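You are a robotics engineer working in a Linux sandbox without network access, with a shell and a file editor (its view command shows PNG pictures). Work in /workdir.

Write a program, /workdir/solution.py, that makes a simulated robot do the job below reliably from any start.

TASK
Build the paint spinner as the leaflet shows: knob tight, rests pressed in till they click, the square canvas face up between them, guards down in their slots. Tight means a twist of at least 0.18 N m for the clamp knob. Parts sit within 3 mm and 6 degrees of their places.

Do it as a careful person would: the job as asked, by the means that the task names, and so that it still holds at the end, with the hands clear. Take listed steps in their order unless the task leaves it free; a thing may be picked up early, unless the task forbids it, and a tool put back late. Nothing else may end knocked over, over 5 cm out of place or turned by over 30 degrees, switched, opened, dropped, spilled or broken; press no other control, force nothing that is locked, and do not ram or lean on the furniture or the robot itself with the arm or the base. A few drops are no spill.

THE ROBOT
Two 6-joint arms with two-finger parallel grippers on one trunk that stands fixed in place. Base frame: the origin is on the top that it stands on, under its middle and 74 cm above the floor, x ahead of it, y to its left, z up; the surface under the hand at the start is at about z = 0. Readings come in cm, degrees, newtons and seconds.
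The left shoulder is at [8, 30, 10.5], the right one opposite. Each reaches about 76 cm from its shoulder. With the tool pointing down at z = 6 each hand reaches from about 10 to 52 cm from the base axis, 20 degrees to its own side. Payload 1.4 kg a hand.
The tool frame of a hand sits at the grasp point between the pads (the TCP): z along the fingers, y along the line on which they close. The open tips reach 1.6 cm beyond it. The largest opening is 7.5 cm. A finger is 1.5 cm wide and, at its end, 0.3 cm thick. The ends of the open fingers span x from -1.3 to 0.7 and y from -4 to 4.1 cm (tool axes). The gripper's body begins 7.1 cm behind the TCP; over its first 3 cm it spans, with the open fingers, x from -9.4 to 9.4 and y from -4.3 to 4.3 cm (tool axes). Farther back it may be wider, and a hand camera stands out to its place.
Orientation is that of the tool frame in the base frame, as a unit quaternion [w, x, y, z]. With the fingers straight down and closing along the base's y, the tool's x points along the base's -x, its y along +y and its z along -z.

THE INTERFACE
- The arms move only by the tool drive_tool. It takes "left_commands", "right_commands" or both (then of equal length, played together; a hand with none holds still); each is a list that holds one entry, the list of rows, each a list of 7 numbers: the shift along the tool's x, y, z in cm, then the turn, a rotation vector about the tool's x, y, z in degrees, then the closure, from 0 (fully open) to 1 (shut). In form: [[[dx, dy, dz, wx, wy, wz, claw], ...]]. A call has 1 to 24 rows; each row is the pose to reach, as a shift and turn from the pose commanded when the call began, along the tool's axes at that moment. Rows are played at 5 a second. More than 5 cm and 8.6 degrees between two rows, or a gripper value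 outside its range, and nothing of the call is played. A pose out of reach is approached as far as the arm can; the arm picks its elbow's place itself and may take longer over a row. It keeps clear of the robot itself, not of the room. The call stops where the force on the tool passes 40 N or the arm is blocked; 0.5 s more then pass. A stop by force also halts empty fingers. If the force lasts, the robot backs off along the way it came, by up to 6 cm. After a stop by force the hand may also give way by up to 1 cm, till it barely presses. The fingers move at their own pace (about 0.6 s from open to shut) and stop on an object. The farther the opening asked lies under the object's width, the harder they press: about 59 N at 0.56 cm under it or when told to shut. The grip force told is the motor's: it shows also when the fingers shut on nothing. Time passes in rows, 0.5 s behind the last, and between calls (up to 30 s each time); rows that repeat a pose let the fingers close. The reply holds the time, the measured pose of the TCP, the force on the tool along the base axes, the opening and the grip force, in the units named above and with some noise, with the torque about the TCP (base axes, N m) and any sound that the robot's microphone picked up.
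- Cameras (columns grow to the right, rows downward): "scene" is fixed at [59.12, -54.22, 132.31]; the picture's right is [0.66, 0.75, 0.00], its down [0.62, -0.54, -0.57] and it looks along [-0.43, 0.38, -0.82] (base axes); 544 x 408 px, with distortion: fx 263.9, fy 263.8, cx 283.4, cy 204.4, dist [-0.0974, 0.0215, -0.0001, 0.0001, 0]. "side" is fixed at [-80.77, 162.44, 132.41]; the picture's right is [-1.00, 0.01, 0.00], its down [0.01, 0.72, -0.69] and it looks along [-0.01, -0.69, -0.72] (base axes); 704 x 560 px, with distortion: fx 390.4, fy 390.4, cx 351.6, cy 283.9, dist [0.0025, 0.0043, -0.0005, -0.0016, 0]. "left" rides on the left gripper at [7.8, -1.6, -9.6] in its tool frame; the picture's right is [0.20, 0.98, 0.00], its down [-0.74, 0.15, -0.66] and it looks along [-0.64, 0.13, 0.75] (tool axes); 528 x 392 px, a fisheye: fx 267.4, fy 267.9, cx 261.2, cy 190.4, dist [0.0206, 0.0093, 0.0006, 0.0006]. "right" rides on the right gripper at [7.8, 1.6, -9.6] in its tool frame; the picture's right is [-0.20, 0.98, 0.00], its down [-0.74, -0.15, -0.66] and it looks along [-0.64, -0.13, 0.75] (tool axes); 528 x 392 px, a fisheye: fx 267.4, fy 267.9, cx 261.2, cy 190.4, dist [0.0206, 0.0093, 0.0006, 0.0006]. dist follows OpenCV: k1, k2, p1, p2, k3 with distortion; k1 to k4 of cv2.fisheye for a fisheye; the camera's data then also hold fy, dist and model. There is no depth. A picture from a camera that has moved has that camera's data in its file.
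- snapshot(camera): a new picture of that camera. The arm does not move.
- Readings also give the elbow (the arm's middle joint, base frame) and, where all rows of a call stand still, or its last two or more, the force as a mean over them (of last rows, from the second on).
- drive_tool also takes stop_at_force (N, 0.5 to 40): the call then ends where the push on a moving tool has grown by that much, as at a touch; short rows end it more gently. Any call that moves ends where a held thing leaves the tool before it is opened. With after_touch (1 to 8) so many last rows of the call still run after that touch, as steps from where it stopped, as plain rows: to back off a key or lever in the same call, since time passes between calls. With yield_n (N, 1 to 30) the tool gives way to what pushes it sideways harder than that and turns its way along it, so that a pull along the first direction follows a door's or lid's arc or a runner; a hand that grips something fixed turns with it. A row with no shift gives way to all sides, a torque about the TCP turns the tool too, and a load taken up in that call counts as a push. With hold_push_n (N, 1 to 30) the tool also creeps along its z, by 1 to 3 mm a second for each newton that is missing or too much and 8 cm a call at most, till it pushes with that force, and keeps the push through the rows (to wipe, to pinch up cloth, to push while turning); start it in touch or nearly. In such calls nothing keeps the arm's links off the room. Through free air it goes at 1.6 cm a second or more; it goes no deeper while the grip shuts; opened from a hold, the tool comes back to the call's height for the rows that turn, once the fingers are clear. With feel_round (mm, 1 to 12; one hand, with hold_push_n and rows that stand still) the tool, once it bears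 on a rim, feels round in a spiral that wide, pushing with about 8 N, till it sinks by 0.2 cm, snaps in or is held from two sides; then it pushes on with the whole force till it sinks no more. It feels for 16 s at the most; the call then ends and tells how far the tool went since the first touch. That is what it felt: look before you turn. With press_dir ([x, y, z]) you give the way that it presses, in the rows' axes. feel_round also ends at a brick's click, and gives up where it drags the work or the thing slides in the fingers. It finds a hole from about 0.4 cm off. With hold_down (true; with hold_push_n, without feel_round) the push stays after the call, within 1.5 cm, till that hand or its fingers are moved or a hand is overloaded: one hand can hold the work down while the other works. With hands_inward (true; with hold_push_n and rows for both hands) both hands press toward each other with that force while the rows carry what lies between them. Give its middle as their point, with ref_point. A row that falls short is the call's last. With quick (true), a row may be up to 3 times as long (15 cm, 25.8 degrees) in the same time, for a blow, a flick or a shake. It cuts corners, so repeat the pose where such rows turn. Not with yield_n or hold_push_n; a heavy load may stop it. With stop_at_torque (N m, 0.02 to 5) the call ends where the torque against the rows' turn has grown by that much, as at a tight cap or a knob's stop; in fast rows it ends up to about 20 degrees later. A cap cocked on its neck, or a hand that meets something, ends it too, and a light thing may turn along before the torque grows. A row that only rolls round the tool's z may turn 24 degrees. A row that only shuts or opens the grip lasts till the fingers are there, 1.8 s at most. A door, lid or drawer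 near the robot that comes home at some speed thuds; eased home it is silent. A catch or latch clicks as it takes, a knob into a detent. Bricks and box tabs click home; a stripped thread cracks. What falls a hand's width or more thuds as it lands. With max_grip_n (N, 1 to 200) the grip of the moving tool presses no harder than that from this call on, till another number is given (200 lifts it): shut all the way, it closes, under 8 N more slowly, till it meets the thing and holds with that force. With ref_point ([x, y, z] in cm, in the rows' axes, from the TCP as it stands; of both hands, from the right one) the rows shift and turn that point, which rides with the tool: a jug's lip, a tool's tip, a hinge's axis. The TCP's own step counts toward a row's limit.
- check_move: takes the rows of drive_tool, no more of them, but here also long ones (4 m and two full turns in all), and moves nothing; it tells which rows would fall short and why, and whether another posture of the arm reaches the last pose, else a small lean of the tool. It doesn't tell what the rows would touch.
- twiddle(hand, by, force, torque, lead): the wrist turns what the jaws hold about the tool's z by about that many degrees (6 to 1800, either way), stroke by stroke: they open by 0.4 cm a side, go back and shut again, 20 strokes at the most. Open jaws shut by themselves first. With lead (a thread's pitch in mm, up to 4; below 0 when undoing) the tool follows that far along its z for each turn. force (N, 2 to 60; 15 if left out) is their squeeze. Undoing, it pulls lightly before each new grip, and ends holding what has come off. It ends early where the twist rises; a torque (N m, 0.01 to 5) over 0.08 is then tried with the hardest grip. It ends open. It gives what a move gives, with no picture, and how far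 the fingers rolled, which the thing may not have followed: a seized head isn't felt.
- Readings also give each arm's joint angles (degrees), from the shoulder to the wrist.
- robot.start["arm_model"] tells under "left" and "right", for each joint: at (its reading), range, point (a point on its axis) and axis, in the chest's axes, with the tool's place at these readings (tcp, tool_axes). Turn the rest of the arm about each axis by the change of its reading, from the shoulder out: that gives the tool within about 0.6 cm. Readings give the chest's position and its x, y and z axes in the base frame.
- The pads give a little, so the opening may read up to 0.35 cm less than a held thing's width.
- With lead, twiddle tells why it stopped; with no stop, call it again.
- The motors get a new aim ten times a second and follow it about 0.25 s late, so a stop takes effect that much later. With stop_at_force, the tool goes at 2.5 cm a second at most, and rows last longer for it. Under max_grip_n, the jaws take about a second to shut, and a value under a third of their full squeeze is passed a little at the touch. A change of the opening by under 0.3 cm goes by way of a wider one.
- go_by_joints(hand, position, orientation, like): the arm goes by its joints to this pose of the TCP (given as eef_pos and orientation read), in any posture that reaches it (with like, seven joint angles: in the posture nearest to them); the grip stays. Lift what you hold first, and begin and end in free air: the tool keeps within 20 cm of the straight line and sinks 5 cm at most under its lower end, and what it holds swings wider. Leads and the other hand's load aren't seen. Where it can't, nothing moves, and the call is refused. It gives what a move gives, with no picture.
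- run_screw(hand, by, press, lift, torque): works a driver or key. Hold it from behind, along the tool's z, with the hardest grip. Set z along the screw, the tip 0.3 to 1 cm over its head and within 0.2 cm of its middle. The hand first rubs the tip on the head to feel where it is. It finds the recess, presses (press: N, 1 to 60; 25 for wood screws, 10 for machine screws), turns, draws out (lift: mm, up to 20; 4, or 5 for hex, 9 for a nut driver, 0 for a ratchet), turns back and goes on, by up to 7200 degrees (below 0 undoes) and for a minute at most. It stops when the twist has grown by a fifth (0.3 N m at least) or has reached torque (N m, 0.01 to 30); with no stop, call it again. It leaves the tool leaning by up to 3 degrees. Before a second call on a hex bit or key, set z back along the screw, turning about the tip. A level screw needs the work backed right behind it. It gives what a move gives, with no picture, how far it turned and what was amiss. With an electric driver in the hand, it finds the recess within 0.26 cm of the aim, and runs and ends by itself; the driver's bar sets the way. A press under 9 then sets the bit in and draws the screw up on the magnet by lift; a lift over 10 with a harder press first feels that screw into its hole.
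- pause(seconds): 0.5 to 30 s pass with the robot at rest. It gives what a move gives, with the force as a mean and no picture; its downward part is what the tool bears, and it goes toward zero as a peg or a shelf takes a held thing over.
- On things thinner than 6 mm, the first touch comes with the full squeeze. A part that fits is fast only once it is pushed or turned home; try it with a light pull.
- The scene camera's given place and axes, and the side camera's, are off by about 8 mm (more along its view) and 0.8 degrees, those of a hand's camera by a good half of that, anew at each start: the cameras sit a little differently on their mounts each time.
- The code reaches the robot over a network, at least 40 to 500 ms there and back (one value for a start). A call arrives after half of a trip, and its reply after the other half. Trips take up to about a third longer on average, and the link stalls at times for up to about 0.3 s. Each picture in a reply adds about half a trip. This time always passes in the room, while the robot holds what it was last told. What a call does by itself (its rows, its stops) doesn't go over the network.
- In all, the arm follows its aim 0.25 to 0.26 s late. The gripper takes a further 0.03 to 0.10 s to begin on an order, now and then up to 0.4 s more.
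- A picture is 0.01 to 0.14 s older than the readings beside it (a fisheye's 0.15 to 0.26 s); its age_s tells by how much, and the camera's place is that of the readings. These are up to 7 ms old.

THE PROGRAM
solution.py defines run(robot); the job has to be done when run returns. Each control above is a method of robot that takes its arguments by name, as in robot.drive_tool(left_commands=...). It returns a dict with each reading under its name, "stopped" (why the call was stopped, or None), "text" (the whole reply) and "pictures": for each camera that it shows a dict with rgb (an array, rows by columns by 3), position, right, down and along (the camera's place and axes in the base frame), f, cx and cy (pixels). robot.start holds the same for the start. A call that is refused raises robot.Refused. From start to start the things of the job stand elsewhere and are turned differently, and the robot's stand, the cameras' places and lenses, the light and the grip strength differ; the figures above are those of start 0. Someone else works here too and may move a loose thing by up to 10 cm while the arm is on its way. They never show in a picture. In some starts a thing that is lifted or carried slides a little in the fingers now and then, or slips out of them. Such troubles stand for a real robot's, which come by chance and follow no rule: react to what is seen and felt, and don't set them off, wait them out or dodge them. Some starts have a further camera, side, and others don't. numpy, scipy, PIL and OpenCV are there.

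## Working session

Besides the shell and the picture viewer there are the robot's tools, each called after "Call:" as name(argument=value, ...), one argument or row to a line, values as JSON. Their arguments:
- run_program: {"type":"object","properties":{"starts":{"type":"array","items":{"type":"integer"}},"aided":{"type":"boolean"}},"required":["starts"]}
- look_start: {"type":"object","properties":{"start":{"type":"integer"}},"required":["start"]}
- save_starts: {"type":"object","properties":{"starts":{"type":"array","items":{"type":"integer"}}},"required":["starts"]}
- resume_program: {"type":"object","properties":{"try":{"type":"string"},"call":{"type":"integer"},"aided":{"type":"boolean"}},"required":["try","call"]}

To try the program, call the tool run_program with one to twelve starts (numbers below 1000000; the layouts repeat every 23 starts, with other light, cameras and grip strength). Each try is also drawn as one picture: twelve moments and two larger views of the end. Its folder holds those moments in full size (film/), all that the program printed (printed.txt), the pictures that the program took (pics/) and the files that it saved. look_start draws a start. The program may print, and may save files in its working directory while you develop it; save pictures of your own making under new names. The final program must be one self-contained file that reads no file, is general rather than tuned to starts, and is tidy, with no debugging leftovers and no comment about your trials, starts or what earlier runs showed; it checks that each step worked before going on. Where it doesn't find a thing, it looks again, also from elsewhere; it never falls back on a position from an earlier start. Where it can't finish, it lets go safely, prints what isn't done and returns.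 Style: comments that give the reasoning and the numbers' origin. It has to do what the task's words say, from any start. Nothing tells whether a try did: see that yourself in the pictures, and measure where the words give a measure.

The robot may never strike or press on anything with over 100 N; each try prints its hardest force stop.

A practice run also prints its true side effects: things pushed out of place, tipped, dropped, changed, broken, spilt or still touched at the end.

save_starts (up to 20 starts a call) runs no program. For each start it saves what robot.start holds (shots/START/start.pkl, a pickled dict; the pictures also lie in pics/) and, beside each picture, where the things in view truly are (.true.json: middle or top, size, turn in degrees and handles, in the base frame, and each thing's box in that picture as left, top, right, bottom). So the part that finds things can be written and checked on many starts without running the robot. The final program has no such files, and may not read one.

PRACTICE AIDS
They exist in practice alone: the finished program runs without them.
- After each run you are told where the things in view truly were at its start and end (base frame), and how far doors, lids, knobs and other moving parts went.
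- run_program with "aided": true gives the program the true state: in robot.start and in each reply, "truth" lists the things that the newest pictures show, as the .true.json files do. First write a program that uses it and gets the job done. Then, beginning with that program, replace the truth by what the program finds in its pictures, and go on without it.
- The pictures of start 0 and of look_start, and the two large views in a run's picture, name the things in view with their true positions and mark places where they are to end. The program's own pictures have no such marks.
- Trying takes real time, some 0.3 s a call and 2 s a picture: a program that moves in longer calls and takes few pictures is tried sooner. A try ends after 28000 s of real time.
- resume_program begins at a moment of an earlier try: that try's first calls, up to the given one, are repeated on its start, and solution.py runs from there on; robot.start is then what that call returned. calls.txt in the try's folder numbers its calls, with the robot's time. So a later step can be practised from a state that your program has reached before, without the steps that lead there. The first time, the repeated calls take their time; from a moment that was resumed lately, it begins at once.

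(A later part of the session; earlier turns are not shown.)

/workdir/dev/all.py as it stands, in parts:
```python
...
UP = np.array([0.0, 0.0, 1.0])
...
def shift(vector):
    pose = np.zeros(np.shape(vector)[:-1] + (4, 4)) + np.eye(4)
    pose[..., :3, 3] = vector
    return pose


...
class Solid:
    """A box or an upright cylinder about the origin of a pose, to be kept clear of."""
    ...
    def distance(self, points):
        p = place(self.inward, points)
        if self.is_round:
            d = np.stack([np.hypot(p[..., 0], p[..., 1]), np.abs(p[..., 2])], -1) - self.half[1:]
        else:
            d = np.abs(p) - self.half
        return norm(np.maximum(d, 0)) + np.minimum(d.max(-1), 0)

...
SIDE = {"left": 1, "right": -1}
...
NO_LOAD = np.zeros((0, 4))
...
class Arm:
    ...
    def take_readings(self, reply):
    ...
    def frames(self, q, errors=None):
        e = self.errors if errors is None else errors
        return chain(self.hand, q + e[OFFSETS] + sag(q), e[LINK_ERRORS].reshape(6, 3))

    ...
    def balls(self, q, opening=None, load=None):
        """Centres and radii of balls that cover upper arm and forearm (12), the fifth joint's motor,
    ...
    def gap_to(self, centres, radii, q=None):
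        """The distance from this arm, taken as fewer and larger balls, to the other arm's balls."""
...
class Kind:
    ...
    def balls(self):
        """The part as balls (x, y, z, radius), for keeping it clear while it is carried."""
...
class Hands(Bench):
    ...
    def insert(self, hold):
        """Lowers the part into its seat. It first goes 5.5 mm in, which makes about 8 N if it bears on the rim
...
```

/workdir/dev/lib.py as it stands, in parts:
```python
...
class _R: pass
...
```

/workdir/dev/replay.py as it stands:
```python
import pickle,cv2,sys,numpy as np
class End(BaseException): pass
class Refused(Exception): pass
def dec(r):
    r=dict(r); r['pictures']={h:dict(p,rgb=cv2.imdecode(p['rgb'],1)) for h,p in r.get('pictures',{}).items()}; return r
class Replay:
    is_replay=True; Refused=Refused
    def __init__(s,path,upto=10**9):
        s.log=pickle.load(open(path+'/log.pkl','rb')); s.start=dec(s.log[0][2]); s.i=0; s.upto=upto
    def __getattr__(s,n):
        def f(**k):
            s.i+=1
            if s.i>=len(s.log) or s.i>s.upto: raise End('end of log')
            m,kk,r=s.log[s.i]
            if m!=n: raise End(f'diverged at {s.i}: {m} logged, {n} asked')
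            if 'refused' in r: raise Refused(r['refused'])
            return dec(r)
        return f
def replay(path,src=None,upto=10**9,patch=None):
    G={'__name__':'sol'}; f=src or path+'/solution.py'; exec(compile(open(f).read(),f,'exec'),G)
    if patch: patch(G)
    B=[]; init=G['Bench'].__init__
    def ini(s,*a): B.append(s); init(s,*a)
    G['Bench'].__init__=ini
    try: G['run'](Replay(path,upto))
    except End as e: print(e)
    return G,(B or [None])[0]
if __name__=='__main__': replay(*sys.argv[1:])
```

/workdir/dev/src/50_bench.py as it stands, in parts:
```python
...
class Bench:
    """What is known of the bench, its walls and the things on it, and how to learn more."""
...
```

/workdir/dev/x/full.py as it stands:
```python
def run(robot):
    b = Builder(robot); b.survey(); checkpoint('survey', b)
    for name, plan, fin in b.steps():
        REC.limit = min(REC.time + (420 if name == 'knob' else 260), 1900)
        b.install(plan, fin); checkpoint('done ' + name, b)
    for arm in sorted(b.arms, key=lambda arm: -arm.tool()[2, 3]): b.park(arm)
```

Call:
run_program(
  starts=[23,24,25,26,27,28,29,30,32,33,39,44],
  aided=true,
)

```text
start 23: the program ran to its end; ended at 485 s after 166 calls; force stops 0; side effects: none; picture: runs/022_start23/film.png
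truly, at the start (base frame, cm): spinner base middle [38.9, -19.0, 3.8], turned -84.0 degrees; ball bearing middle [13.5, -26.5, 0.4], turned 88.0 degrees; ball bearing middle [50.5, -41.4, 0.4], turned -65.0 degrees; brass spacer middle [45.6, -53.3, 0.7], turned -131.0 degrees; spinner hub middle [20.3, -24.6, 3.1], turned 92.0 degrees; black spinner arm middle [18.3, 7.7, 0.6], turned -43.0 degrees; orange spinner arm middle [13.3, -46.8, 0.6], turned -100.0 degrees; square canvas middle [41.7, -43.0, 4.2], turned -90.0 degrees; splash guard middle [43.0, 12.8, 7.5], turned -26.0 degrees; splash guard middle [41.3, 9.2, 7.5], turned -26.0 degrees; splash guard middle [39.5, 5.6, 7.5], turned -26.0 degrees; splash guard middle [37.8, 2.0, 7.5], turned -26.0 degrees; clamp knob middle [31.3, -51.9, 2.2], turned -152.0 degrees; canvas rest middle [21.1, -45.7, 2.2], turned 86.0 degrees; canvas rest middle [26.9, -46.2, 2.2], turned 86.0 degrees; canvas rest middle [20.6, -51.5, 2.2], turned 86.0 degrees
truly, at the end (base frame, cm): spinner base middle [38.9, -19.0, 3.8], turned -84.0 degrees; ball bearing middle [6.7, -19.4, 0.4], turned 88.0 degrees; ball bearing middle [50.5, -41.4, 0.4], turned -65.0 degrees; brass spacer middle [45.6, -53.3, 0.7], turned -131.0 degrees; spinner hub middle [20.3, -24.6, 3.1], turned 92.0 degrees; black spinner arm middle [18.3, 7.7, 0.6], turned -43.0 degrees; orange spinner arm middle [13.3, -46.8, 0.6], turned -100.0 degrees; square canvas middle [41.7, -43.0, 4.2], turned -90.0 degrees; splash guard middle [43.0, 12.8, 7.5], turned -26.0 degrees; splash guard middle [41.3, 9.2, 7.5], turned -26.0 degrees; splash guard middle [39.5, 5.6, 7.5], turned -26.0 degrees; splash guard middle [37.8, 2.0, 7.5], turned -26.0 degrees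; clamp knob middle [31.3, -51.9, 2.2], turned -152.0 degrees; canvas rest middle [21.1, -45.7, 2.2], turned 86.0 degrees; canvas rest middle [26.9, -46.2, 2.2], turned 86.0 degrees; canvas rest middle [20.6, -51.5, 2.2], turned 86.0 degrees
TimeoutError: dev time limit

start 24: the program ran to its end; ended at 596 s after 209 calls; force stops 0; side effects: none; picture: runs/022_start24/film.png
truly, at the start (base frame, cm): spinner base middle [34.5, -14.0, 3.8], turned -90.0 degrees; ball bearing middle [31.1, -38.3, 1.6], turned -1.0 degrees; ball bearing middle [21.5, -56.0, 0.4], turned 160.0 degrees; brass spacer middle [20.5, -22.7, 0.8], turned -91.0 degrees; spinner hub middle [29.7, -54.7, 3.1], turned -28.0 degrees; black spinner arm middle [11.3, -13.6, 0.6], turned 86.0 degrees; orange spinner arm middle [17.1, -18.8, 0.6], turned -90.0 degrees; square canvas middle [41.2, -37.2, 4.2], turned -89.0 degrees; splash guard middle [28.5, 15.9, 7.5], turned -10.0 degrees; splash guard middle [27.8, 12.0, 7.5], turned -10.0 degrees; splash guard middle [27.1, 8.1, 7.5], turned -10.0 degrees; splash guard middle [26.4, 4.1, 7.5], turned -10.0 degrees; clamp knob middle [31.4, -44.0, 2.2], turned 91.0 degrees; canvas rest middle [19.2, -38.3, 2.2], turned 91.0 degrees; canvas rest middle [25.0, -38.3, 2.2], turned 91.0 degrees; canvas rest middle [19.2, -44.1, 2.2], turned 91.0 degrees
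truly, at the end (base frame, cm): spinner base middle [34.6, -14.0, 3.8], turned -90.0 degrees; ball bearing middle [34.5, -14.0, 2.9], turned 29.0 degrees; ball bearing middle [21.5, -56.0, 0.4], turned 160.0 degrees; brass spacer middle [20.5, -22.7, 0.8], turned -91.0 degrees; spinner hub middle [29.7, -54.7, 3.1], turned -28.0 degrees; black spinner arm middle [11.3, -13.6, 0.6], turned 86.0 degrees; orange spinner arm middle [17.1, -18.8, 0.6], turned -90.0 degrees; square canvas middle [41.2, -37.2, 4.2], turned -89.0 degrees; splash guard middle [28.5, 15.9, 7.5], turned -10.0 degrees; splash guard middle [27.8, 12.0, 7.5], turned -10.0 degrees; splash guard middle [27.1, 8.1, 7.5], turned -10.0 degrees; splash guard middle [26.4, 4.1, 7.5], turned -10.0 degrees; clamp knob middle [31.4, -44.0, 2.2], turned 91.0 degrees; canvas rest middle [19.2, -38.3, 2.2], turned 91.0 degrees; canvas rest middle [25.0, -38.2, 2.2], turned 91.0 degrees; canvas rest middle [19.2, -44.1, 2.2], turned 91.0 degrees
TimeoutError: dev time limit

start 25: the program ran to its end; ended at 1277 s after 618 calls; force stops 0; side effects: none; picture: runs/022_start25/film.png
truly, at the start (base frame, cm): spinner base middle [35.8, -28.0, 3.8], turned -88.0 degrees; ball bearing middle [9.4, -42.3, 0.4], turned -39.0 degrees; ball bearing middle [13.2, -34.1, 0.4], turned 171.0 degrees; spinner hub middle [45.9, -63.3, 3.1], turned -1.0 degrees; black spinner arm middle [17.3, -21.6, 0.6], turned 80.0 degrees; orange spinner arm middle [6.6, -59.6, 0.6], turned -68.0 degrees; square canvas middle [46.8, -53.5, 4.2], turned -90.0 degrees; splash guard middle [37.9, 4.4, 7.5], turned -17.0 degrees; splash guard middle [36.7, 0.5, 7.5], turned -17.0 degrees; splash guard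 middle [35.5, -3.3, 7.5], turned -17.0 degrees; splash guard middle [34.3, -7.1, 7.5], turned -17.0 degrees; clamp knob middle [39.1, -60.5, 1.7], turned 128.0 degrees; canvas rest middle [23.1, -54.0, 2.2], turned 90.0 degrees; canvas rest middle [28.9, -54.0, 2.2], turned 90.0 degrees; canvas rest middle [23.1, -59.8, 2.2], turned 90.0 degrees; canvas rest middle [28.9, -59.8, 2.2], turned 90.0 degrees
truly, at the end (base frame, cm): spinner base middle [35.8, -28.0, 3.8], turned -88.0 degrees; spinner hub middle [35.8, -28.0, 6.0], turned 159.0 degrees; black spinner arm middle [35.8, -28.0, 7.1], turned 125.0 degrees; orange spinner arm middle [35.8, -28.1, 7.1], turned 36.0 degrees; square canvas middle [47.0, -53.5, 4.2], turned -87.0 degrees; splash guard middle [37.9, 4.4, 7.5], turned -17.0 degrees; splash guard middle [36.7, 0.5, 7.5], turned -17.0 degrees; splash guard middle [35.5, -3.3, 7.5], turned -17.0 degrees; splash guard middle [34.3, -7.1, 7.5], turned -17.0 degrees; clamp knob middle [35.7, -28.0, 8.6], turned 178.0 degrees; canvas rest middle [30.2, -32.1, 8.7], turned 50.0 degrees; canvas rest middle [31.9, -22.3, 8.6], turned -58.0 degrees; canvas rest middle [23.2, -59.9, 2.2], turned 90.0 degrees; canvas rest middle [41.5, -23.9, 8.8], turned -133.0 degrees; guard stand middle [36.1, -1.4, 2.0], turned -107.0 degrees; spinner parts board middle [29.4, -53.7, 0.6], turned -90.0 degrees
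solution.py:620: RuntimeWarning: invalid value encountered in cast
  p = np.round(self.pixels(points, pose)).astype(int)
<run_path>.Trouble: the cross does not stand as it did

start 26: the program ran to its end; ended at 635 s after 280 calls; force stops 0; side effects: none; picture: runs/022_start26/film.png
truly, at the start (base frame, cm): spinner base middle [37.9, -5.6, 3.8], turned -90.0 degrees; ball bearing middle [17.3, 3.3, 1.2], turned -94.0 degrees; ball bearing middle [30.7, -42.1, 0.4], turned 88.0 degrees; brass spacer middle [12.3, 1.3, 0.7], turned 29.0 degrees; spinner hub middle [14.8, -34.3, 3.1], turned 111.0 degrees; black spinner arm middle [15.6, 4.6, 0.6], turned 91.0 degrees; orange spinner arm middle [23.3, 19.5, 0.6], turned -86.0 degrees; square canvas middle [46.8, -33.0, 4.2], turned -87.0 degrees; splash guard middle [45.2, 25.8, 7.5], turned -24.0 degrees; splash guard middle [43.6, 22.1, 7.5], turned -24.0 degrees; splash guard middle [42.0, 18.4, 7.5], turned -24.0 degrees; splash guard middle [40.4, 14.8, 7.5], turned -24.0 degrees; clamp knob middle [35.0, -36.3, 2.2], turned -24.0 degrees; canvas rest middle [24.1, -30.4, 2.2], turned 92.0 degrees; canvas rest middle [29.9, -30.2, 2.2], turned 92.0 degrees; canvas rest middle [24.3, -36.2, 2.2], turned 92.0 degrees
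truly, at the end (base frame, cm): spinner base middle [37.8, -5.5, 3.8], turned -90.0 degrees; ball bearing middle [33.6, -8.7, 1.7], turned -42.0 degrees; ball bearing middle [37.8, -5.5, 2.9], turned 163.0 degrees; brass spacer middle [37.9, -5.4, 4.0], turned -113.0 degrees; spinner hub middle [14.8, -34.3, 3.1], turned 111.0 degrees; black spinner arm middle [15.6, 4.6, 0.6], turned 91.0 degrees; orange spinner arm middle [23.3, 19.5, 0.6], turned -86.0 degrees; square canvas middle [46.8, -33.0, 4.2], turned -87.0 degrees; splash guard middle [45.2, 25.8, 7.5], turned -24.0 degrees; splash guard middle [43.6, 22.1, 7.5], turned -24.0 degrees; splash guard middle [42.0, 18.4, 7.5], turned -24.0 degrees; splash guard middle [40.4, 14.8, 7.5], turned -24.0 degrees; clamp knob middle [35.0, -36.3, 2.2], turned -24.0 degrees; canvas rest middle [24.1, -30.4, 2.2], turned 92.0 degrees; canvas rest middle [29.9, -30.2, 2.2], turned 92.0 degrees; canvas rest middle [24.3, -36.2, 2.2], turned 92.0 degrees
TimeoutError: dev time limit

start 27: the program ran to its end; ended at 845 s after 305 calls; force stops 0; side effects: none; picture: runs/022_start27/film.png
truly, at the start (base frame, cm): spinner base middle [39.9, -9.5, 3.8], turned -92.0 degrees; ball bearing middle [20.6, -21.7, 0.4], turned 133.0 degrees; brass spacer middle [29.4, -48.6, 0.7], turned 75.0 degrees; spinner hub middle [22.0, -48.2, 3.1], turned -83.0 degrees; black spinner arm middle [8.3, 12.4, 0.6], turned 83.0 degrees; orange spinner arm middle [15.0, -11.5, 0.6], turned -160.0 degrees; square canvas middle [45.3, -31.5, 4.2], turned -89.0 degrees; splash guard middle [37.6, 23.0, 7.5], turned 20.0 degrees; splash guard middle [38.9, 19.5, 7.5], turned 20.0 degrees; splash guard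 middle [40.3, 15.8, 7.5], turned 20.0 degrees; splash guard middle [41.7, 12.0, 7.5], turned 20.0 degrees; clamp knob middle [35.4, -41.1, 2.2], turned 86.0 degrees; canvas rest middle [23.7, -34.4, 2.2], turned 86.0 degrees; canvas rest middle [29.5, -34.8, 2.2], turned 86.0 degrees; canvas rest middle [23.3, -40.1, 2.2], turned 86.0 degrees; canvas rest middle [29.0, -40.6, 2.2], turned 86.0 degrees
truly, at the end (base frame, cm): spinner base middle [39.6, -9.9, 3.8], turned -90.0 degrees; spinner hub middle [39.6, -9.8, 6.0], turned -52.0 degrees; black spinner arm middle [8.3, 12.4, 0.6], turned 83.0 degrees; orange spinner arm middle [15.0, -11.5, 0.6], turned -160.0 degrees; square canvas middle [45.3, -31.5, 4.2], turned -89.0 degrees; splash guard middle [37.6, 23.0, 7.5], turned 20.0 degrees; splash guard middle [38.9, 19.5, 7.5], turned 20.0 degrees; splash guard middle [40.3, 15.8, 7.5], turned 20.0 degrees; splash guard middle [41.7, 12.0, 7.5], turned 20.0 degrees; clamp knob middle [35.4, -41.1, 2.2], turned 86.0 degrees; canvas rest middle [23.7, -34.4, 2.2], turned 86.0 degrees; canvas rest middle [29.5, -34.8, 2.2], turned 86.0 degrees; canvas rest middle [23.3, -40.1, 2.2], turned 86.0 degrees; canvas rest middle [29.0, -40.6, 2.2], turned 86.0 degrees; short frame rail middle [29.8, 37.1, 0.6], turned 0.0 degrees; short frame rail middle [29.8, 42.5, 0.6], turned 0.0 degrees
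TimeoutError: dev time limit

start 28: the program ran to its end; ended at 818 s after 319 calls; force stops 0; side effects: none; picture: runs/022_start28/film.png
truly, at the start (base frame, cm): spinner base middle [38.4, 0.1, 3.8], turned -90.0 degrees; ball bearing middle [39.2, -38.2, 0.4], turned 53.0 degrees; ball bearing middle [31.5, -19.5, 1.6], turned 34.0 degrees; brass spacer middle [18.8, 9.6, 0.7], turned 170.0 degrees; spinner hub middle [14.9, -14.1, 3.1], turned -91.0 degrees; black spinner arm middle [14.0, 24.8, 0.6], turned -86.0 degrees; orange spinner arm middle [14.1, -3.5, 0.6], turned 32.0 degrees; square canvas middle [44.4, -21.5, 4.2], turned -85.0 degrees; splash guard middle [44.0, 32.8, 7.5], turned -1.0 degrees; splash guard middle [44.0, 28.8, 7.5], turned -1.0 degrees; splash guard middle [43.9, 24.8, 7.5], turned -1.0 degrees; splash guard middle [43.8, 20.8, 7.5], turned -1.0 degrees; clamp knob middle [37.5, -31.6, 2.2], turned -76.0 degrees; canvas rest middle [23.1, -24.0, 2.2], turned 90.0 degrees; canvas rest middle [28.9, -24.0, 2.2], turned 90.0 degrees; canvas rest middle [23.1, -29.8, 2.2], turned 90.0 degrees
truly, at the end (base frame, cm): spinner base middle [38.4, 0.1, 3.8], turned -90.0 degrees; spinner hub middle [38.4, 0.1, 6.0], turned -92.0 degrees; black spinner arm middle [13.9, 24.8, 0.6], turned -84.0 degrees; orange spinner arm middle [14.1, -3.5, 0.6], turned 32.0 degrees; square canvas middle [44.4, -21.5, 4.2], turned -85.0 degrees; splash guard middle [44.0, 32.8, 7.5], turned -1.0 degrees; splash guard middle [44.0, 28.8, 7.5], turned -1.0 degrees; splash guard middle [43.9, 24.8, 7.5], turned -1.0 degrees; splash guard middle [43.8, 20.8, 7.5], turned -1.0 degrees; clamp knob middle [37.5, -31.6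, 2.2], turned -76.0 degrees; canvas rest middle [23.1, -24.0, 2.2], turned 90.0 degrees; canvas rest middle [28.9, -24.0, 2.2], turned 90.0 degrees; canvas rest middle [23.1, -29.8, 2.2], turned 90.0 degrees; canvas rest middle [28.9, -29.8, 2.2], turned 90.0 degrees; guard stand middle [43.9, 26.8, 2.0], turned -91.0 degrees; long divider middle [34.3, 41.5, 0.5], turned 0.0 degrees
TimeoutError: dev time limit

start 29: the program ran to its end; ended at 1608 s after 784 calls; force stops 2, the hardest at 42 N; side effects: none; picture: runs/022_start29/film.png
truly, at the start (base frame, cm): spinner base middle [39.5, -3.9, 3.8], turned -92.0 degrees; ball bearing middle [16.8, -19.3, 0.4], turned 158.0 degrees; ball bearing middle [33.3, -44.9, 0.4], turned -82.0 degrees; brass spacer middle [16.7, 1.3, 0.7], turned 142.0 degrees; spinner hub middle [36.1, -24.9, 4.3], turned -121.0 degrees; black spinner arm middle [12.3, 10.2, 0.6], turned -70.0 degrees; orange spinner arm middle [12.2, -8.4, 0.6], turned -175.0 degrees; square canvas middle [46.8, -28.5, 4.2], turned -90.0 degrees; splash guard middle [35.8, 26.8, 7.5], turned 0.0 degrees; splash guard middle [35.8, 22.9, 7.5], turned 0.0 degrees; splash guard middle [35.8, 18.8, 7.5], turned 0.0 degrees; splash guard middle [35.8, 14.8, 7.5], turned 0.0 degrees; clamp knob middle [35.8, -35.6, 2.2], turned -45.0 degrees; canvas rest middle [22.4, -28.4, 2.2], turned 87.0 degrees; canvas rest middle [28.2, -28.8, 2.2], turned 87.0 degrees; canvas rest middle [22.1, -34.2, 2.2], turned 87.0 degrees
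truly, at the end (base frame, cm): spinner base middle [39.5, -3.9, 3.8], turned -92.0 degrees; spinner hub middle [39.5, -3.9, 6.0], turned -2.0 degrees; black spinner arm middle [39.4, -3.9, 7.1], turned -57.0 degrees; orange spinner arm middle [39.4, -3.9, 7.1], turned -149.0 degrees; square canvas middle [46.8, -28.5, 4.2], turned -90.0 degrees; splash guard middle [35.8, 26.8, 7.5], turned 0.0 degrees; splash guard middle [35.8, 22.9, 7.5], turned 0.0 degrees; splash guard middle [35.8, 18.8, 7.5], turned 0.0 degrees; splash guard middle [35.8, 14.8, 7.5], turned 0.0 degrees; clamp knob middle [39.5, -3.9, 8.6], turned 91.0 degrees; canvas rest middle [33.5, -7.5, 8.8], turned 151.0 degrees; canvas rest middle [43.2, -9.7, 8.7], turned -145.0 degrees; canvas rest middle [45.4, -0.3, 8.7], turned -134.0 degrees; canvas rest middle [35.6, 2.0, 8.7], turned 153.0 degrees; corner cap middle [55.1, 35.9, 0.7], turned 90.0 degrees; corner cap middle [55.1, 40.6, 0.7], turned 90.0 degrees
TimeoutError: dev time limit

start 30: the program ran to its end; ended at 1159 s after 528 calls; force stops 0; side effects: none; picture: runs/022_start30/film.png
truly, at the start (base frame, cm): spinner base middle [39.6, -20.1, 3.8], turned -87.0 degrees; ball bearing middle [20.0, -15.6, 0.4], turned 5.0 degrees; ball bearing middle [22.0, -8.0, 0.4], turned -118.0 degrees; brass spacer middle [28.2, -41.2, 1.9], turned -172.0 degrees; spinner hub middle [12.5, -42.0, 3.1], turned 99.0 degrees; black spinner arm middle [22.2, 7.3, 0.6], turned 62.0 degrees; orange spinner arm middle [10.9, -12.7, 0.6], turned -118.0 degrees; square canvas middle [45.4, -48.7, 4.2], turned -103.0 degrees; splash guard middle [44.3, 14.6, 7.5], turned 1.0 degrees; splash guard middle [44.4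, 10.6, 7.5], turned 1.0 degrees; splash guard middle [44.5, 6.6, 7.5], turned 1.0 degrees; splash guard middle [44.5, 2.6, 7.5], turned 1.0 degrees; clamp knob middle [33.6, -53.8, 2.2], turned 79.0 degrees; canvas rest middle [22.7, -45.8, 2.2], turned 79.0 degrees; canvas rest middle [28.4, -46.9, 2.2], turned 79.0 degrees; canvas rest middle [21.6, -51.5, 2.2], turned 79.0 degrees
truly, at the end (base frame, cm): spinner base middle [39.6, -20.1, 3.8], turned -87.0 degrees; ball bearing middle [39.6, -20.0, 5.1], turned -61.0 degrees; ball bearing middle [39.6, -20.0, 2.9], turned 137.0 degrees; spinner hub middle [39.6, -20.0, 6.0], turned -82.0 degrees; black spinner arm middle [39.6, -19.9, 7.1], turned 136.0 degrees; orange spinner arm middle [39.6, -19.9, 7.1], turned 45.0 degrees; square canvas middle [45.4, -48.7, 4.2], turned -103.0 degrees; splash guard middle [44.3, 14.6, 7.5], turned 1.0 degrees; splash guard middle [44.4, 10.6, 7.5], turned 1.0 degrees; splash guard middle [44.5, 6.6, 7.5], turned 1.0 degrees; splash guard middle [44.5, 2.6, 7.5], turned 1.0 degrees; clamp knob middle [39.6, -20.0, 8.6], turned -101.0 degrees; canvas rest middle [34.7, -24.8, 8.7], turned 49.0 degrees; canvas rest middle [34.6, -15.1, 8.7], turned -52.0 degrees; canvas rest middle [21.7, -51.4, 2.2], turned 79.0 degrees; canvas rest middle [27.4, -52.5, 2.2], turned 79.0 degrees
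<run_path>.Trouble: the cross does not stand as it did

start 32: the program ran to its end; ended at 556 s after 228 calls; force stops 0; side effects: none; picture: runs/022_start32/film.png
truly, at the start (base frame, cm): spinner base middle [39.0, 1.2, 3.8], turned -93.0 degrees; ball bearing middle [18.9, -39.7, 0.4], turned -168.0 degrees; ball bearing middle [19.5, 1.2, 0.4], turned 10.0 degrees; brass spacer middle [43.3, -34.1, 0.7], turned -20.0 degrees; spinner hub middle [35.6, -22.3, 4.3], turned 89.0 degrees; black spinner arm middle [15.1, 11.8, 0.6], turned -140.0 degrees; orange spinner arm middle [13.8, -15.3, 0.6], turned -111.0 degrees; square canvas middle [47.1, -22.8, 4.2], turned -91.0 degrees; splash guard middle [49.0, 34.0, 7.5], turned -22.0 degrees; splash guard middle [47.5, 30.3, 7.5], turned -22.0 degrees; splash guard middle [45.9, 26.6, 7.5], turned -22.0 degrees; splash guard middle [44.4, 22.9, 7.5], turned -22.0 degrees; clamp knob middle [40.3, -30.0, 1.6], turned -84.0 degrees; canvas rest middle [23.4, -23.0, 2.2], turned 89.0 degrees; canvas rest middle [29.2, -23.1, 2.2], turned 89.0 degrees; canvas rest middle [23.3, -28.8, 2.2], turned 89.0 degrees
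truly, at the end (base frame, cm): spinner base middle [39.0, 1.2, 3.8], turned -93.0 degrees; ball bearing middle [18.9, -39.7, 0.4], turned -168.0 degrees; ball bearing middle [39.1, 1.2, 2.9], turned -4.0 degrees; brass spacer middle [39.0, 1.2, 4.0], turned 21.0 degrees; spinner hub middle [35.6, -22.3, 4.3], turned 89.0 degrees; black spinner arm middle [15.1, 11.8, 0.6], turned -140.0 degrees; orange spinner arm middle [13.8, -15.3, 0.6], turned -111.0 degrees; square canvas middle [47.1, -22.8, 4.2], turned -91.0 degrees; splash guard middle [49.0, 34.0, 7.5], turned -22.0 degrees; splash guard middle [47.5, 30.3, 7.5], turned -22.0 degrees; splash guard middle [45.9, 26.6, 7.5], turned -22.0 degrees; splash guard middle [44.4, 22.9, 7.5], turned -22.0 degrees; clamp knob middle [40.3, -30.0, 1.6], turned -84.0 degrees; canvas rest middle [23.4, -23.0, 2.2], turned 89.0 degrees; canvas rest middle [29.2, -23.1, 2.2], turned 89.0 degrees; canvas rest middle [23.3, -28.8, 2.2], turned 89.0 degrees
TimeoutError: dev time limit

start 33: the program ran to its end; ended at 869 s after 342 calls; force stops 0; side effects: none; picture: runs/022_start33/film.png
truly, at the start (base frame, cm): spinner base middle [39.5, 1.0, 3.8], turned -90.0 degrees; ball bearing middle [20.1, -10.8, 0.4], turned -48.0 degrees; ball bearing middle [52.6, -31.6, 0.4], turned -8.0 degrees; brass spacer middle [21.0, 11.8, 0.7], turned -9.0 degrees; spinner hub middle [13.6, -16.4, 3.1], turned -81.0 degrees; black spinner arm middle [15.1, 12.2, 0.6], turned -82.0 degrees; orange spinner arm middle [21.9, 2.4, 0.6], turned -86.0 degrees; square canvas middle [47.1, -21.3, 4.2], turned -89.0 degrees; splash guard middle [42.0, 34.1, 7.5], turned 3.0 degrees; splash guard middle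 [42.2, 30.1, 7.5], turned 3.0 degrees; splash guard middle [42.4, 26.1, 7.5], turned 3.0 degrees; splash guard middle [42.6, 22.1, 7.5], turned 3.0 degrees; clamp knob middle [36.1, -30.5, 2.2], turned 102.0 degrees; canvas rest middle [23.0, -27.3, 2.2], turned 102.0 degrees; canvas rest middle [28.6, -26.1, 2.2], turned 102.0 degrees; canvas rest middle [24.1, -33.0, 2.2], turned 102.0 degrees
truly, at the end (base frame, cm): spinner base middle [39.5, 1.0, 3.8], turned -90.0 degrees; ball bearing middle [39.5, 0.9, 2.9], turned -61.0 degrees; spinner hub middle [39.5, 0.9, 6.0], turned -65.0 degrees; black spinner arm middle [15.1, 12.2, 0.6], turned -82.0 degrees; orange spinner arm middle [21.9, 2.4, 0.6], turned -86.0 degrees; square canvas middle [47.1, -21.3, 4.2], turned -89.0 degrees; splash guard middle [42.0, 34.1, 7.5], turned 3.0 degrees; splash guard middle [42.2, 30.1, 7.5], turned 3.0 degrees; splash guard middle [42.4, 26.1, 7.5], turned 3.0 degrees; splash guard middle [42.6, 22.1, 7.5], turned 3.0 degrees; clamp knob middle [36.1, -30.5, 2.2], turned 102.0 degrees; canvas rest middle [23.0, -27.3, 2.2], turned 102.0 degrees; canvas rest middle [28.6, -26.1, 2.2], turned 102.0 degrees; canvas rest middle [24.1, -33.0, 2.2], turned 102.0 degrees; canvas rest middle [29.8, -31.8, 2.2], turned 102.0 degrees; guard stand middle [42.3, 28.1, 2.0], turned -87.0 degrees
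TimeoutError: dev time limit

start 39: the program ran to its end; ended at 264 s after 113 calls; force stops 0; side effects: none; picture: runs/022_start39/film.png
truly, at the start (base frame, cm): spinner base middle [39.5, -29.0, 3.8], turned -90.0 degrees; ball bearing middle [32.0, -72.9, 0.4], turned 87.0 degrees; ball bearing middle [15.7, -47.2, 0.4], turned -125.0 degrees; brass spacer middle [40.9, -44.1, 0.7], turned -82.0 degrees; spinner hub middle [12.7, -39.8, 3.1], turned 168.0 degrees; black spinner arm middle [20.6, -7.1, 0.6], turned 70.0 degrees; orange spinner arm middle [20.3, -34.2, 0.6], turned -76.0 degrees; square canvas middle [46.2, -55.4, 4.2], turned -88.0 degrees; splash guard middle [37.3, 4.6, 7.5], turned 3.0 degrees; splash guard middle [37.5, 0.6, 7.5], turned 3.0 degrees; splash guard middle [37.7, -3.4, 7.5], turned 3.0 degrees; splash guard middle [37.9, -7.4, 7.5], turned 3.0 degrees; clamp knob middle [35.3, -59.8, 2.2], turned 90.0 degrees; canvas rest middle [23.1, -54.0, 2.2], turned 90.0 degrees; canvas rest middle [28.9, -54.0, 2.2], turned 90.0 degrees; canvas rest middle [23.1, -59.8, 2.2], turned 90.0 degrees
truly, at the end (base frame, cm): spinner base middle [39.5, -29.0, 3.8], turned -90.0 degrees; ball bearing middle [32.0, -72.9, 0.4], turned 87.0 degrees; ball bearing middle [15.7, -47.2, 0.4], turned -125.0 degrees; brass spacer middle [40.9, -44.1, 0.7], turned -82.0 degrees; spinner hub middle [12.7, -39.8, 3.1], turned 168.0 degrees; black spinner arm middle [20.6, -7.1, 0.6], turned 70.0 degrees; orange spinner arm middle [20.3, -34.2, 0.6], turned -76.0 degrees; square canvas middle [46.2, -55.4, 4.2], turned -88.0 degrees; splash guard middle [37.3, 4.6, 7.5], turned 3.0 degrees; splash guard middle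 [37.5, 0.6, 7.5], turned 3.0 degrees; splash guard middle [37.7, -3.4, 7.5], turned 3.0 degrees; splash guard middle [37.9, -7.4, 7.5], turned 3.0 degrees; clamp knob middle [35.3, -59.8, 2.2], turned 90.0 degrees; canvas rest middle [23.1, -54.0, 2.2], turned 90.0 degrees; canvas rest middle [28.9, -54.0, 2.2], turned 90.0 degrees; canvas rest middle [23.1, -59.8, 2.2], turned 90.0 degrees
<run_path>.Trouble: the left camera does not make out the base

start 44: the program ran to its end; ended at 682 s after 285 calls; force stops 0; side effects: spin hub is still touched; picture: runs/022_start44/film.png
truly, at the start (base frame, cm): spinner base middle [39.7, -19.1, 3.8], turned -89.0 degrees; ball bearing middle [4.0, -51.6, 0.4], turned 171.0 degrees; brass spacer middle [18.7, -23.8, 0.7], turned 87.0 degrees; spinner hub middle [26.7, -59.6, 3.1], turned 0.0 degrees; black spinner arm middle [23.6, 3.6, 0.6], turned 89.0 degrees; orange spinner arm middle [18.7, -11.3, 0.6], turned 86.0 degrees; square canvas middle [46.6, -44.3, 4.2], turned -89.0 degrees; splash guard middle [37.7, 12.9, 7.5], turned 2.0 degrees; splash guard middle [37.8, 8.9, 7.5], turned 2.0 degrees; splash guard middle [38.0, 4.9, 7.5], turned 2.0 degrees; splash guard middle [38.1, 0.9, 7.5], turned 2.0 degrees; clamp knob middle [36.4, -52.2, 2.2], turned 80.0 degrees; canvas rest middle [25.5, -44.3, 2.2], turned 80.0 degrees; canvas rest middle [31.2, -45.3, 2.2], turned 80.0 degrees; canvas rest middle [24.4, -50.0, 2.2], turned 80.0 degrees; canvas rest middle [30.1, -51.0, 2.2], turned 80.0 degrees
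truly, at the end (base frame, cm): spinner base middle [39.7, -19.1, 3.8], turned -89.0 degrees; ball bearing middle [39.7, -19.1, 2.9], turned -120.0 degrees; ball bearing middle [39.7, -19.1, 5.1], turned -91.0 degrees; brass spacer middle [39.6, -19.1, 4.0], turned 103.0 degrees; spinner hub middle [18.9, -44.0, 25.4], turned -63.0 degrees; black spinner arm middle [23.6, 3.6, 0.6], turned 89.0 degrees; orange spinner arm middle [18.7, -11.3, 0.6], turned 86.0 degrees; square canvas middle [46.6, -44.3, 4.2], turned -89.0 degrees; splash guard middle [37.7, 12.9, 7.5], turned 2.0 degrees; splash guard middle [37.8, 8.9, 7.5], turned 2.0 degrees; splash guard middle [38.0, 4.9, 7.5], turned 2.0 degrees; splash guard middle [38.1, 0.9, 7.5], turned 2.0 degrees; clamp knob middle [36.4, -52.2, 2.2], turned 80.0 degrees; canvas rest middle [25.5, -44.3, 2.2], turned 80.0 degrees; canvas rest middle [31.2, -45.3, 2.2], turned 80.0 degrees; canvas rest middle [24.4, -50.0, 2.2], turned 80.0 degrees
TimeoutError: dev time limit
```

```bash
cd /workdir; cat > dev/n.sh <<'EOF'
# n.sh run            -> overview ; n.sh run from to [grep -v pattern] -> details
f=/workdir/runs/$1/notes.txt
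if [ -z "$2" ]; then grep -E "TROUBLE|CHECKPOINT|BASE MOVED|real " $f | sed -E 's/CHECKPOINT (done )?//; s/TROUBLE //; s/[A-Za-z]*\(.(.*).\)/!\1/; s/^\[([0-9]+) [0-9]+s\]/\1/; s/ \{.*//' | cut -c1-60 | tr '\n' ';'; echo
else awk -v a=$2 -v b=$3 '{n=substr($1,2)+0; if (n>=a && n<=b) print}' $f | grep -vE "${4:-anchor}" | sed -E 's/ +/ /g; s/^\[([0-9]+) [0-9]+s\]/\1/; s/stopped in row [0-9]+ //; s/; the commanded.*//' | cut -c1-190; fi
EOF
for s in 23 24 25 26 27 28 29 30 32 33 39 44; do echo -n "$s: "; sh dev/n.sh 022_start$s; done
```

```text
23: 82 survey;96 !the left arm falls short of a pose;120 !the bearing is no longer where it was;133 !the bearing is no longer where it was;146 !the bearing is no longer where it was;159 !the bearing is no longer where it was;166 real 580 cpu 102;
24: 98 survey;127 lower bearing;140 !the left arm falls short of a pose;155 !the left arm falls short of a pose;169 !the left arm falls short of a pose;184 !the left arm falls short of a pose;198 !the left arm falls short of a pose;209 real 706 cpu 139;
25: 85 survey;113 lower bearing;165 spacer;202 upper bearing;266 hub;321 black arm;351 orange arm;456 knob;494 rest 1;510 !the cross does not stand as it did;513 !the cross does not stand as it did;550 rest 2;596 rest 3;612 !the cross does not stand as it did;615 !the cross does not stand as it did;618 !the cross does not stand as it did;618 real 1896 cpu 140;
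26: 83 survey;116 lower bearing;160 spacer;179 !the fingers shut to 2.98 cm on the bearing;280 real 793 cpu 101;
27: 87 survey;122 lower bearing;161 spacer;173 !the bearing is no longer where it was;197 BASE MOVED [-0.61 -0.55  0.04 -0.25  0.24  1.33];217 upper bearing;248 hub;261 !the right arm falls short of a pose;273 !the right arm falls short of a pose;286 !the right arm falls short of a pose;296 !stopped in row 19 (right hand): the arm was blocked (ar;305 real 1045 cpu 212;
28: 81 survey;113 lower bearing;162 spacer;165 !the bearing is no longer where it was;206 upper bearing;246 hub;256 !the right arm falls short of a pose;270 !the left arm falls short of a pose;282 !the right arm falls short of a pose;303 !the left arm falls short of a pose;319 real 1043 cpu 207;
29: 85 survey;120 lower bearing;121 !the left arm falls short of a pose;166 spacer;195 upper bearing;224 hub;229 !the right arm falls short of a pose;232 !the right arm falls short of a pose;326 black arm;361 orange arm;476 knob;520 rest 1;560 rest 2;587 !stopped in row 5 (right hand): the force on the tool pa;603 !stopped in row 5 (right hand): the force on the tool pa;658 rest 3;687 !no hand can take the rest;695 !no hand can take the rest;784 real 2253 cpu 172;
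30: 96 survey;104 !stopped in row 12 (right hand): the held thing left the;152 lower bearing;185 spacer;217 upper bearing;249 hub;282 black arm;319 orange arm;405 knob;461 rest 1;506 rest 2;522 !the cross does not stand as it did;525 !the cross does not stand as it did;528 !the cross does not stand as it did;528 real 1683 cpu 125;
32: 87 survey;121 lower bearing;152 !the right arm falls short of a pose;228 real 692 cpu 108;
33: 82 survey;114 lower bearing;151 spacer;166 !the bearing is no longer where it was;209 upper bearing;249 hub;342 real 991 cpu 130;
39: 113 real 303 cpu 40;
44: 80 survey;117 lower bearing;144 spacer;181 upper bearing;188 !the hub is no longer where it was;285 real 917 cpu 122;
```

```bash
cd /workdir && cat > /tmp/fs.py <<'EOF'
import sys; sys.path.insert(0,'dev')
from lib import *
for d in sorted(glob.glob('runs/%s_*'%sys.argv[1])):
    L=pickle.load(open(d+'/log.pkl','rb'))
    for i,(n,k,r) in enumerate(L):
        if 'out of reach' in r.get('text','') or 'blocked' in (r.get('stopped') or ''):
            h=[x[:-9] for x in k if x.endswith('_commands')][0]; a=r[h+'_joint angles']; s=-SIDE[h]
            print(d[-2:],i,h[0],np.array([s*a[0],a[1],a[3],a[4],s*(a[5]-90),s*a[6]]).round().astype(int),np.round(r[h+'_eef_pos']).astype(int),len(k[h+'_commands'][0]),[l for l in r['text'].split('\n') if 'out of reach' in l or 'blocked' in l][0][:170])
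EOF
python3 /tmp/fs.py 022
```

```text
23 96 l [-82  39  70  32  -8  -4] [ 15 -25   8] 11 left hand out of reach, approached as far as the arm can: row 7 (row 7: the arm would meet the other arm; short by 2.4 cm and 3.0 degrees)
24 140 l [-84  54  47  62 -32 -73] [ 17 -23   4] 10 left hand out of reach, approached as far as the arm can: row 4 (row 4: the arm would meet the robot's body; short by 0.4 cm and 0.0 degrees)
24 155 l [-85  57  40  69 -40 -77] [ 18 -23   5] 6 left hand out of reach, approached as far as the arm can: row 3 (row 3: the arm would meet the other arm; short by 0.8 cm and 0.0 degrees)
24 169 l [-84  53  47  65 -43 -77] [ 20 -22   6] 6 left hand out of reach, approached as far as the arm can: row 1 (row 1: the arm would meet the robot's body; short by 0.4 cm and 0.0 degrees)
24 184 l [-85  58  39  70 -38 -77] [ 17 -23   5] 6 left hand out of reach, approached as far as the arm can: row 3 (row 3: the arm would meet the other arm; short by 0.6 cm and 0.0 degrees)
24 198 l [-84  58  38  72 -42 -80] [ 20 -22   6] 6 left hand out of reach, approached as far as the arm can: row 2 (row 2: the arm would meet the robot's body; short by 2.0 cm and 1.0 degrees)
27 261 r [86 41 70 58  0  0] [ 9 14  3] 10 right hand out of reach, approached as far as the arm can: row 6 (row 6: the arm would meet the robot's body; short by 0.6 cm and 0.0 degrees)
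27 273 r [86 42 70 58  0  0] [ 9 14  2] 10 right hand out of reach, approached as far as the arm can: row 6 (row 6: the arm would meet the robot's body; short by 0.4 cm and 0.0 degrees)
27 286 r [86 42 70 58  0  0] [ 9 14  3] 10 right hand out of reach, approached as far as the arm can: row 6 (row 6: the arm would meet the robot's body; short by 0.4 cm and 0.0 degrees)
27 296 r [ 85  16 100  16  10  12] [12 18 11] 20 stopped in row 19 (right hand): the arm was blocked (arm near the robot's body); the commanded pose is now the measured one
28 256 r [ 80  50  45  61  -1 -17] [16 22  7] 20 right hand out of reach, approached as far as the arm can: row 17 (row 17: the arm would meet the other arm; short by 1.8 cm and 2.0 degrees)
28 270 l [-63  -5 135  63  -2  19] [14 19  3] 10 left hand out of reach, approached as far as the arm can: row 5 (row 5: the arm would meet the robot's body; short by 0.6 cm and 0.0 degrees)
28 282 r [ 79  43  64  35  -6 -14] [16 26  7] 5 right hand out of reach, approached as far as the arm can: row 1 (row 1: the arm would meet the other arm; short by 1.8 cm and 2.0 degrees)
28 303 l [-23 -26 148  60  31  56] [14 21  3] 7 left hand out of reach, approached as far as the arm can: row 2 (row 2: the arm would meet the robot's body; short by 0.4 cm and 0.0 degrees)
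29 121 l [-82   0 116 -11 -62  62] [28 -5 26] 20 left hand out of reach, approached as far as the arm can: row 6 (row 6: the arm would meet the other arm; short by 2.9 cm and 3.0 degrees)
29 229 r [92 32 63 73 20 86] [ 6 16 13] 18 right hand out of reach, approached as far as the arm can: row 14 (row 14: the arm would meet the other arm; short by 1.0 cm and 5.0 degrees)
29 232 r [90 41 52 78 18 78] [ 7 17 10] 12 right hand out of reach, approached as far as the arm can: row 8 (row 8: the arm would meet the other arm; short by 1.6 cm and 4.0 degrees)
32 152 r [43 37 69 58  0  0] [39  1  6] 2 right hand out of reach, approached as far as the arm can: row 1 (row 1: the arm can't take that pose from this posture; short by 0.0 cm and 3.0 degrees)
```

```bash
cd /workdir && cat > /tmp/fs2.py <<'EOF'
import sys; sys.path.insert(0,'dev')
from lib import *
from lib import _R
from replay import dec
def gaps(b,a):
    c,r=a.balls(a.q,a.width,NO_LOAD); rr=r-(r>1.4); o={}
    for nm,x in (('own',a),('oth',a.other)):
        f=x.frames(x.q); B=[Solid(shift(x.foot), [1.65, 9.1, 4.3]), Solid(f[0] @ shift([-1.5, 0, -2.5]), [3.9, 2.2, 6.5]),Solid(f[1] @ shift(13 * UP), [2.4, 1.5, 15])]
        g=np.array([s.distance(c)-rr for s in B]); g[:,:11]+=99*(x is a); o[nm]=(g.min(),*np.unravel_index(g.argmin(),g.shape))
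    for nm in ("camera mast","camera mast's foot"):
        g=b.solids[nm].distance(c)-r; o[nm[-4:]]=(g.min(),0,g.argmin())
    c2,r2=a.other.balls(a.other.q,a.other.width,NO_LOAD); g=cdist(c,c2)-r[:,None]-r2; i,j=np.unravel_index(g.argmin(),g.shape); o['arm']=(a.other.gap_to(c,r),j if j<14 else j-len(r),i)
    return {k:(round(float(v[0]),1),int(v[1]),int(v[2] if v[2]<14 else v[2]-len(r))) for k,v in o.items()}
OK=[]
for d in sorted(glob.glob('runs/%s_*'%sys.argv[1])):
    L=pickle.load(open(d+'/log.pkl','rb')); R=_R(); R.start=dec(L[0][2]); b=Bench(R)
    for i,(n,k,r) in enumerate(L):
        if n!='drive_tool' or 'text' not in r: continue
        for a in b.arms: a.take_readings(r)
        a=[a for a in b.arms if a.hand+'_commands' in k][0]; g=gaps(b,a)
        if 'would meet' in r['text'] or 'blocked' in (r['stopped'] or ''): print(d[-2:],i,'OTHER' if 'other arm' in r['text'] else 'BODY',{k:v for k,v in g.items() if v[0]<5})
        else: OK.append(g)
for k in OK[0]: print(k,sorted({g[k] for g in OK})[:14])
EOF
python3 /tmp/fs2.py 022
```

```text
23 96 OTHER {'oth': (2.7, 1, -27), 'arm': (0.6, 0, -27)}
24 140 BODY {'oth': (1.4, 0, -5), 'arm': (-0.0, 1, 13)}
24 155 OTHER {'oth': (0.6, 2, 13), 'mast': (4.9, 0, 4), 'arm': (-1.7, 1, 13)}
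24 169 BODY {'oth': (1.4, 0, -5), 'arm': (0.4, 1, 13)}
24 184 OTHER {'oth': (0.8, 2, 13), 'mast': (4.9, 0, 4), 'arm': (-1.5, 1, 13)}
24 198 BODY {'oth': (1.3, 0, -5), 'arm': (-0.2, 1, 13)}
27 261 BODY {'oth': (2.7, 0, -42), 'mast': (2.6, 0, -5), 'foot': (0.6, 0, -5), 'arm': (0.2, 1, 13)}
27 273 BODY {'oth': (2.6, 0, -42), 'mast': (2.6, 0, -5), 'foot': (0.7, 0, -5), 'arm': (0.3, 1, 13)}
27 286 BODY {'oth': (2.6, 0, -42), 'mast': (2.6, 0, -5), 'foot': (0.7, 0, -5), 'arm': (0.1, 1, 13)}
27 296 BODY {'mast': (3.5, 0, -5), 'foot': (2.0, 0, -5)}
28 256 OTHER {'oth': (3.5, 1, -26), 'arm': (0.5, -5, 13)}
28 270 BODY {'own': (2.3, 2, -5)}
28 282 OTHER {'oth': (2.4, 1, -26), 'arm': (1.1, 0, -26)}
28 303 BODY {'own': (2.0, 2, -5)}
29 121 OTHER {'arm': (2.7, 4, -15)}
29 229 OTHER {'oth': (3.2, 2, 13), 'arm': (-0.9, 4, 13)}
29 232 OTHER {'oth': (1.8, 2, 13), 'arm': (-1.0, 3, 13)}
own [(2.0, 2, -5), (2.1, 2, -5), (2.2, 2, -5), (2.3, 2, -5), (2.4, 1, -5), (2.8, 2, -5), (2.9, 2, -5), (3.0, 1, -5), (3.0, 2, -5), (3.1, 1, -5), (3.2, 0, -72), (3.2, 1, -5), (3.3, 1, -5), (3.4, 0, -72)]
oth [(0.6, 2, 13), (0.8, 2, 13), (1.3, 0, -5), (1.4, 0, -5), (1.5, 2, 13), (1.6, 1, -5), (2.4, 1, -26), (2.5, 0, -42), (2.6, 0, -42), (2.7, 1, -27), (3.1, 1, -26), (3.2, 0, -5), (3.2, 1, -5), (3.5, 0, -51)]
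mast [(1.9, 0, -5), (2.0, 0, -5), (2.1, 0, -5), (2.3, 0, -5), (2.6, 0, -5), (2.8, 0, -5), (3.0, 0, -15), (3.1, 0, -15), (3.2, 0, -5), (3.3, 0, -8), (3.4, 0, -5), (3.5, 0, -5), (3.5, 0, -1), (3.5, 0, 13)]
foot [(0.5, 0, -16), (0.5, 0, -15), (0.6, 0, -5), (0.7, 0, -5), (0.8, 0, -5), (1.4, 0, -5), (1.5, 0, -5), (1.6, 0, -5), (1.8, 0, -26), (1.8, 0, -15), (1.9, 0, -5), (2.0, 0, -5), (2.1, 0, -5), (2.3, 0, -6)]
arm [(-3.4, -14, -5), (-3.3, -14, -5), (-3.2, -14, -5), (-3.1, -14, -5), (-3.0, -14, -5), (-2.9, -14, -5), (-2.8, -17, -5), (-2.8, -14, -5), (-2.7, -17, -5), (-2.6, -17, -5), (-2.6, -14, -5), (-2.3, 13, 13), (-2.2, 13, 13), (-1.7, 1, 13)]
```

```bash
cd /workdir; sh dev/n.sh 022_start23 82 134 | cut -c1-150; echo; sh dev/n.sh 022_start26 160 240 | cut -c1-170
```

```text
82 guard 0.94* 0.94* 0.95* 0.97*
82 canvas 0.76* 0.20 0.17 0.15
82 board 0.60* 0.14 0.04 0.17
82 orange arm 0.90*
82 black arm 0.75* 0.24 0.13 0.34
82 hub 0.86*
82 rest 0.89* 0.83* 0.89* 0.74* 0.16 0.18 0.17
82 knob 0.85*
82 bearing 0.77* 0.15 0.62* 0.07 0.18
82 spacer 0.80*
82 CHECKPOINT survey
92 inspect bearing 126 0.93 [ 14.03 -25.88 0.4 ] 0.0
92 == bearing 126 left 3.64 [ 0.59 0. -0.81] [-0.64 0. 1.76] 4.8 (0.00 0.00 2.50 t0.0 y-75.0)
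96 text: left hand out of reach, approached as far as the arm can: row 7 (row 7: the arm would meet the other arm; short by 2.4 cm and 3.0 degrees)
96 TROUBLE OutOfReach('the left arm falls short of a pose')
109 inspect bearing 126 0.0 [ 14.1 -25.88 0.4 ] 0.0
117 inspect bearing 128 0.96 [ 51.54 -40.22 0.38] 0.01
117 == bearing 128 right 0.09 [ 0.21 0. -0.98] [-0.31 0. 1.82] 4.8 (0.00 0.00 2.50 t0.0 y15.0)
120 sight bearing 0.0 [0. 0. 0.]
120 TROUBLE Lost('the bearing is no longer where it was')
130 canvas 0.96*
130 bearing 0.80*
130 spacer 0.82*
130 == bearing 133 right 4.08 [ 0.21 0. -0.98] [-0.31 0. 1.82] 4.8 (0.00 0.00 2.50 t0.0 y15.0)
133 sight bearing 0.0 [-0. 0. -0.]
133 TROUBLE Lost('the bearing is no longer where it was')

160 refit spacer 0.42 (0.11 0.05 3.17 t1.5 y45.0) | spa 0.0,0.0 z3.3 y-112 t0
160 CHECKPOINT done spacer
170 inspect bearing 124 0.74 [17.39 3.16 1.4 ] 46.25
170 == bearing 124 right 2.77 [ 0.67 0. -0.74] [-0.71 0. 1.7 ] 4.8 (0.00 0.00 4.70 t0.0 y30.0)
173 sight bearing 0.58 [ 0.07 0. -0.01]
175 sight bearing 0.47 [-0.07 -0.35 0.02]
178 sight bearing 0.53 [ 0.09 0.23 -0.01]
179 TROUBLE Lost('the fingers shut to 2.98 cm on the bearing')
187 black arm 0.84*
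187 bearing 0.92*
187 == bearing 139 right 0.18 [ 0.1 0. -0.99] [-0.23 0. 1.79] 4.8 (0.00 0.00 4.70 t0.0 y45.0)
189 sight bearing 0.79 [ 0.06 -0. 0.13]
191 sight bearing 0.74 [ 0.03 -0.09 -0.02]
194 sight bearing 0.75 [ 0.05 -0.07 -0.08]
198 sight bearing 0.8 [ 0.04 -0.07 -0.05]
199 gripped 2.42 [-0.01 0. -0.26 -0. -0.29 -0. ]
205 held bearing 0.81 [ 0.12 -0.05 -0.02 -0.98 -1.33 -0. ] (-0.18 -0.63 7.17 t1.3 y44.6) | bea -0.3,-0.7 z7.3 y-60 t3 | bea 0.0,0.0 z2.5 y163 t0
209 held bearing 0.84 [ 0.04 -0.01 -0.03 -0.26 -0.95 0. ] (0.14 0.00 5.80 t0.7 y44.7) | bea 0.0,-0.1 z6.0 y-60 t2 | bea 0.0,0.0 z2.5 y163 t0
215 slide 0.25 (-0.15 -0.19 5.15 t0.6 y45.3) F1,1,7 M0.00 w2.42 | bea -0.3,-0.3 z5.4 y-59 t3 | bea 0.0,0.0 z2.5 y163 t0
217 held bearing 0.91 [ 0.03 -0.01 -0.02 -0.49 -0.46 -0. ] (-0.18 -0.15 5.17 t0.3 y45.5) | bea -0.3,-0.3 z5.4 y-59 t3 | bea 0.0,0.0 z2.5 y163 t0
218 slide -0.35 (-0.27 -0.21 4.91 t0.3 y45.7) F0,1,12 M0.00 w2.42 | bea -0.4,-0.3 z5.2 y-60 t6 | bea 0.0,0.0 z2.5 y163 t0
223 refit bearing 0.23 (-0.86 -0.69 4.55 t0.6 y45.0) | bea -4.2,-3.2 z1.3 y-42 t180 | bea 0.0,0.0 z2.5 y163 t0
227 refit bearing 0.04 (-0.03 -0.06 4.63 t0.1 y45.0) | bea -4.2,-3.2 z1.3 y-42 t180 | bea 0.0,0.0 z2.5 y163 t0
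233 refit bearing 0.04 (-0.07 0.09 4.48 t0.3 y45.0) | bea -4.2,-3.2 z1.3 y-42 t180 | bea 0.0,0.0 z2.5 y163 t0
```

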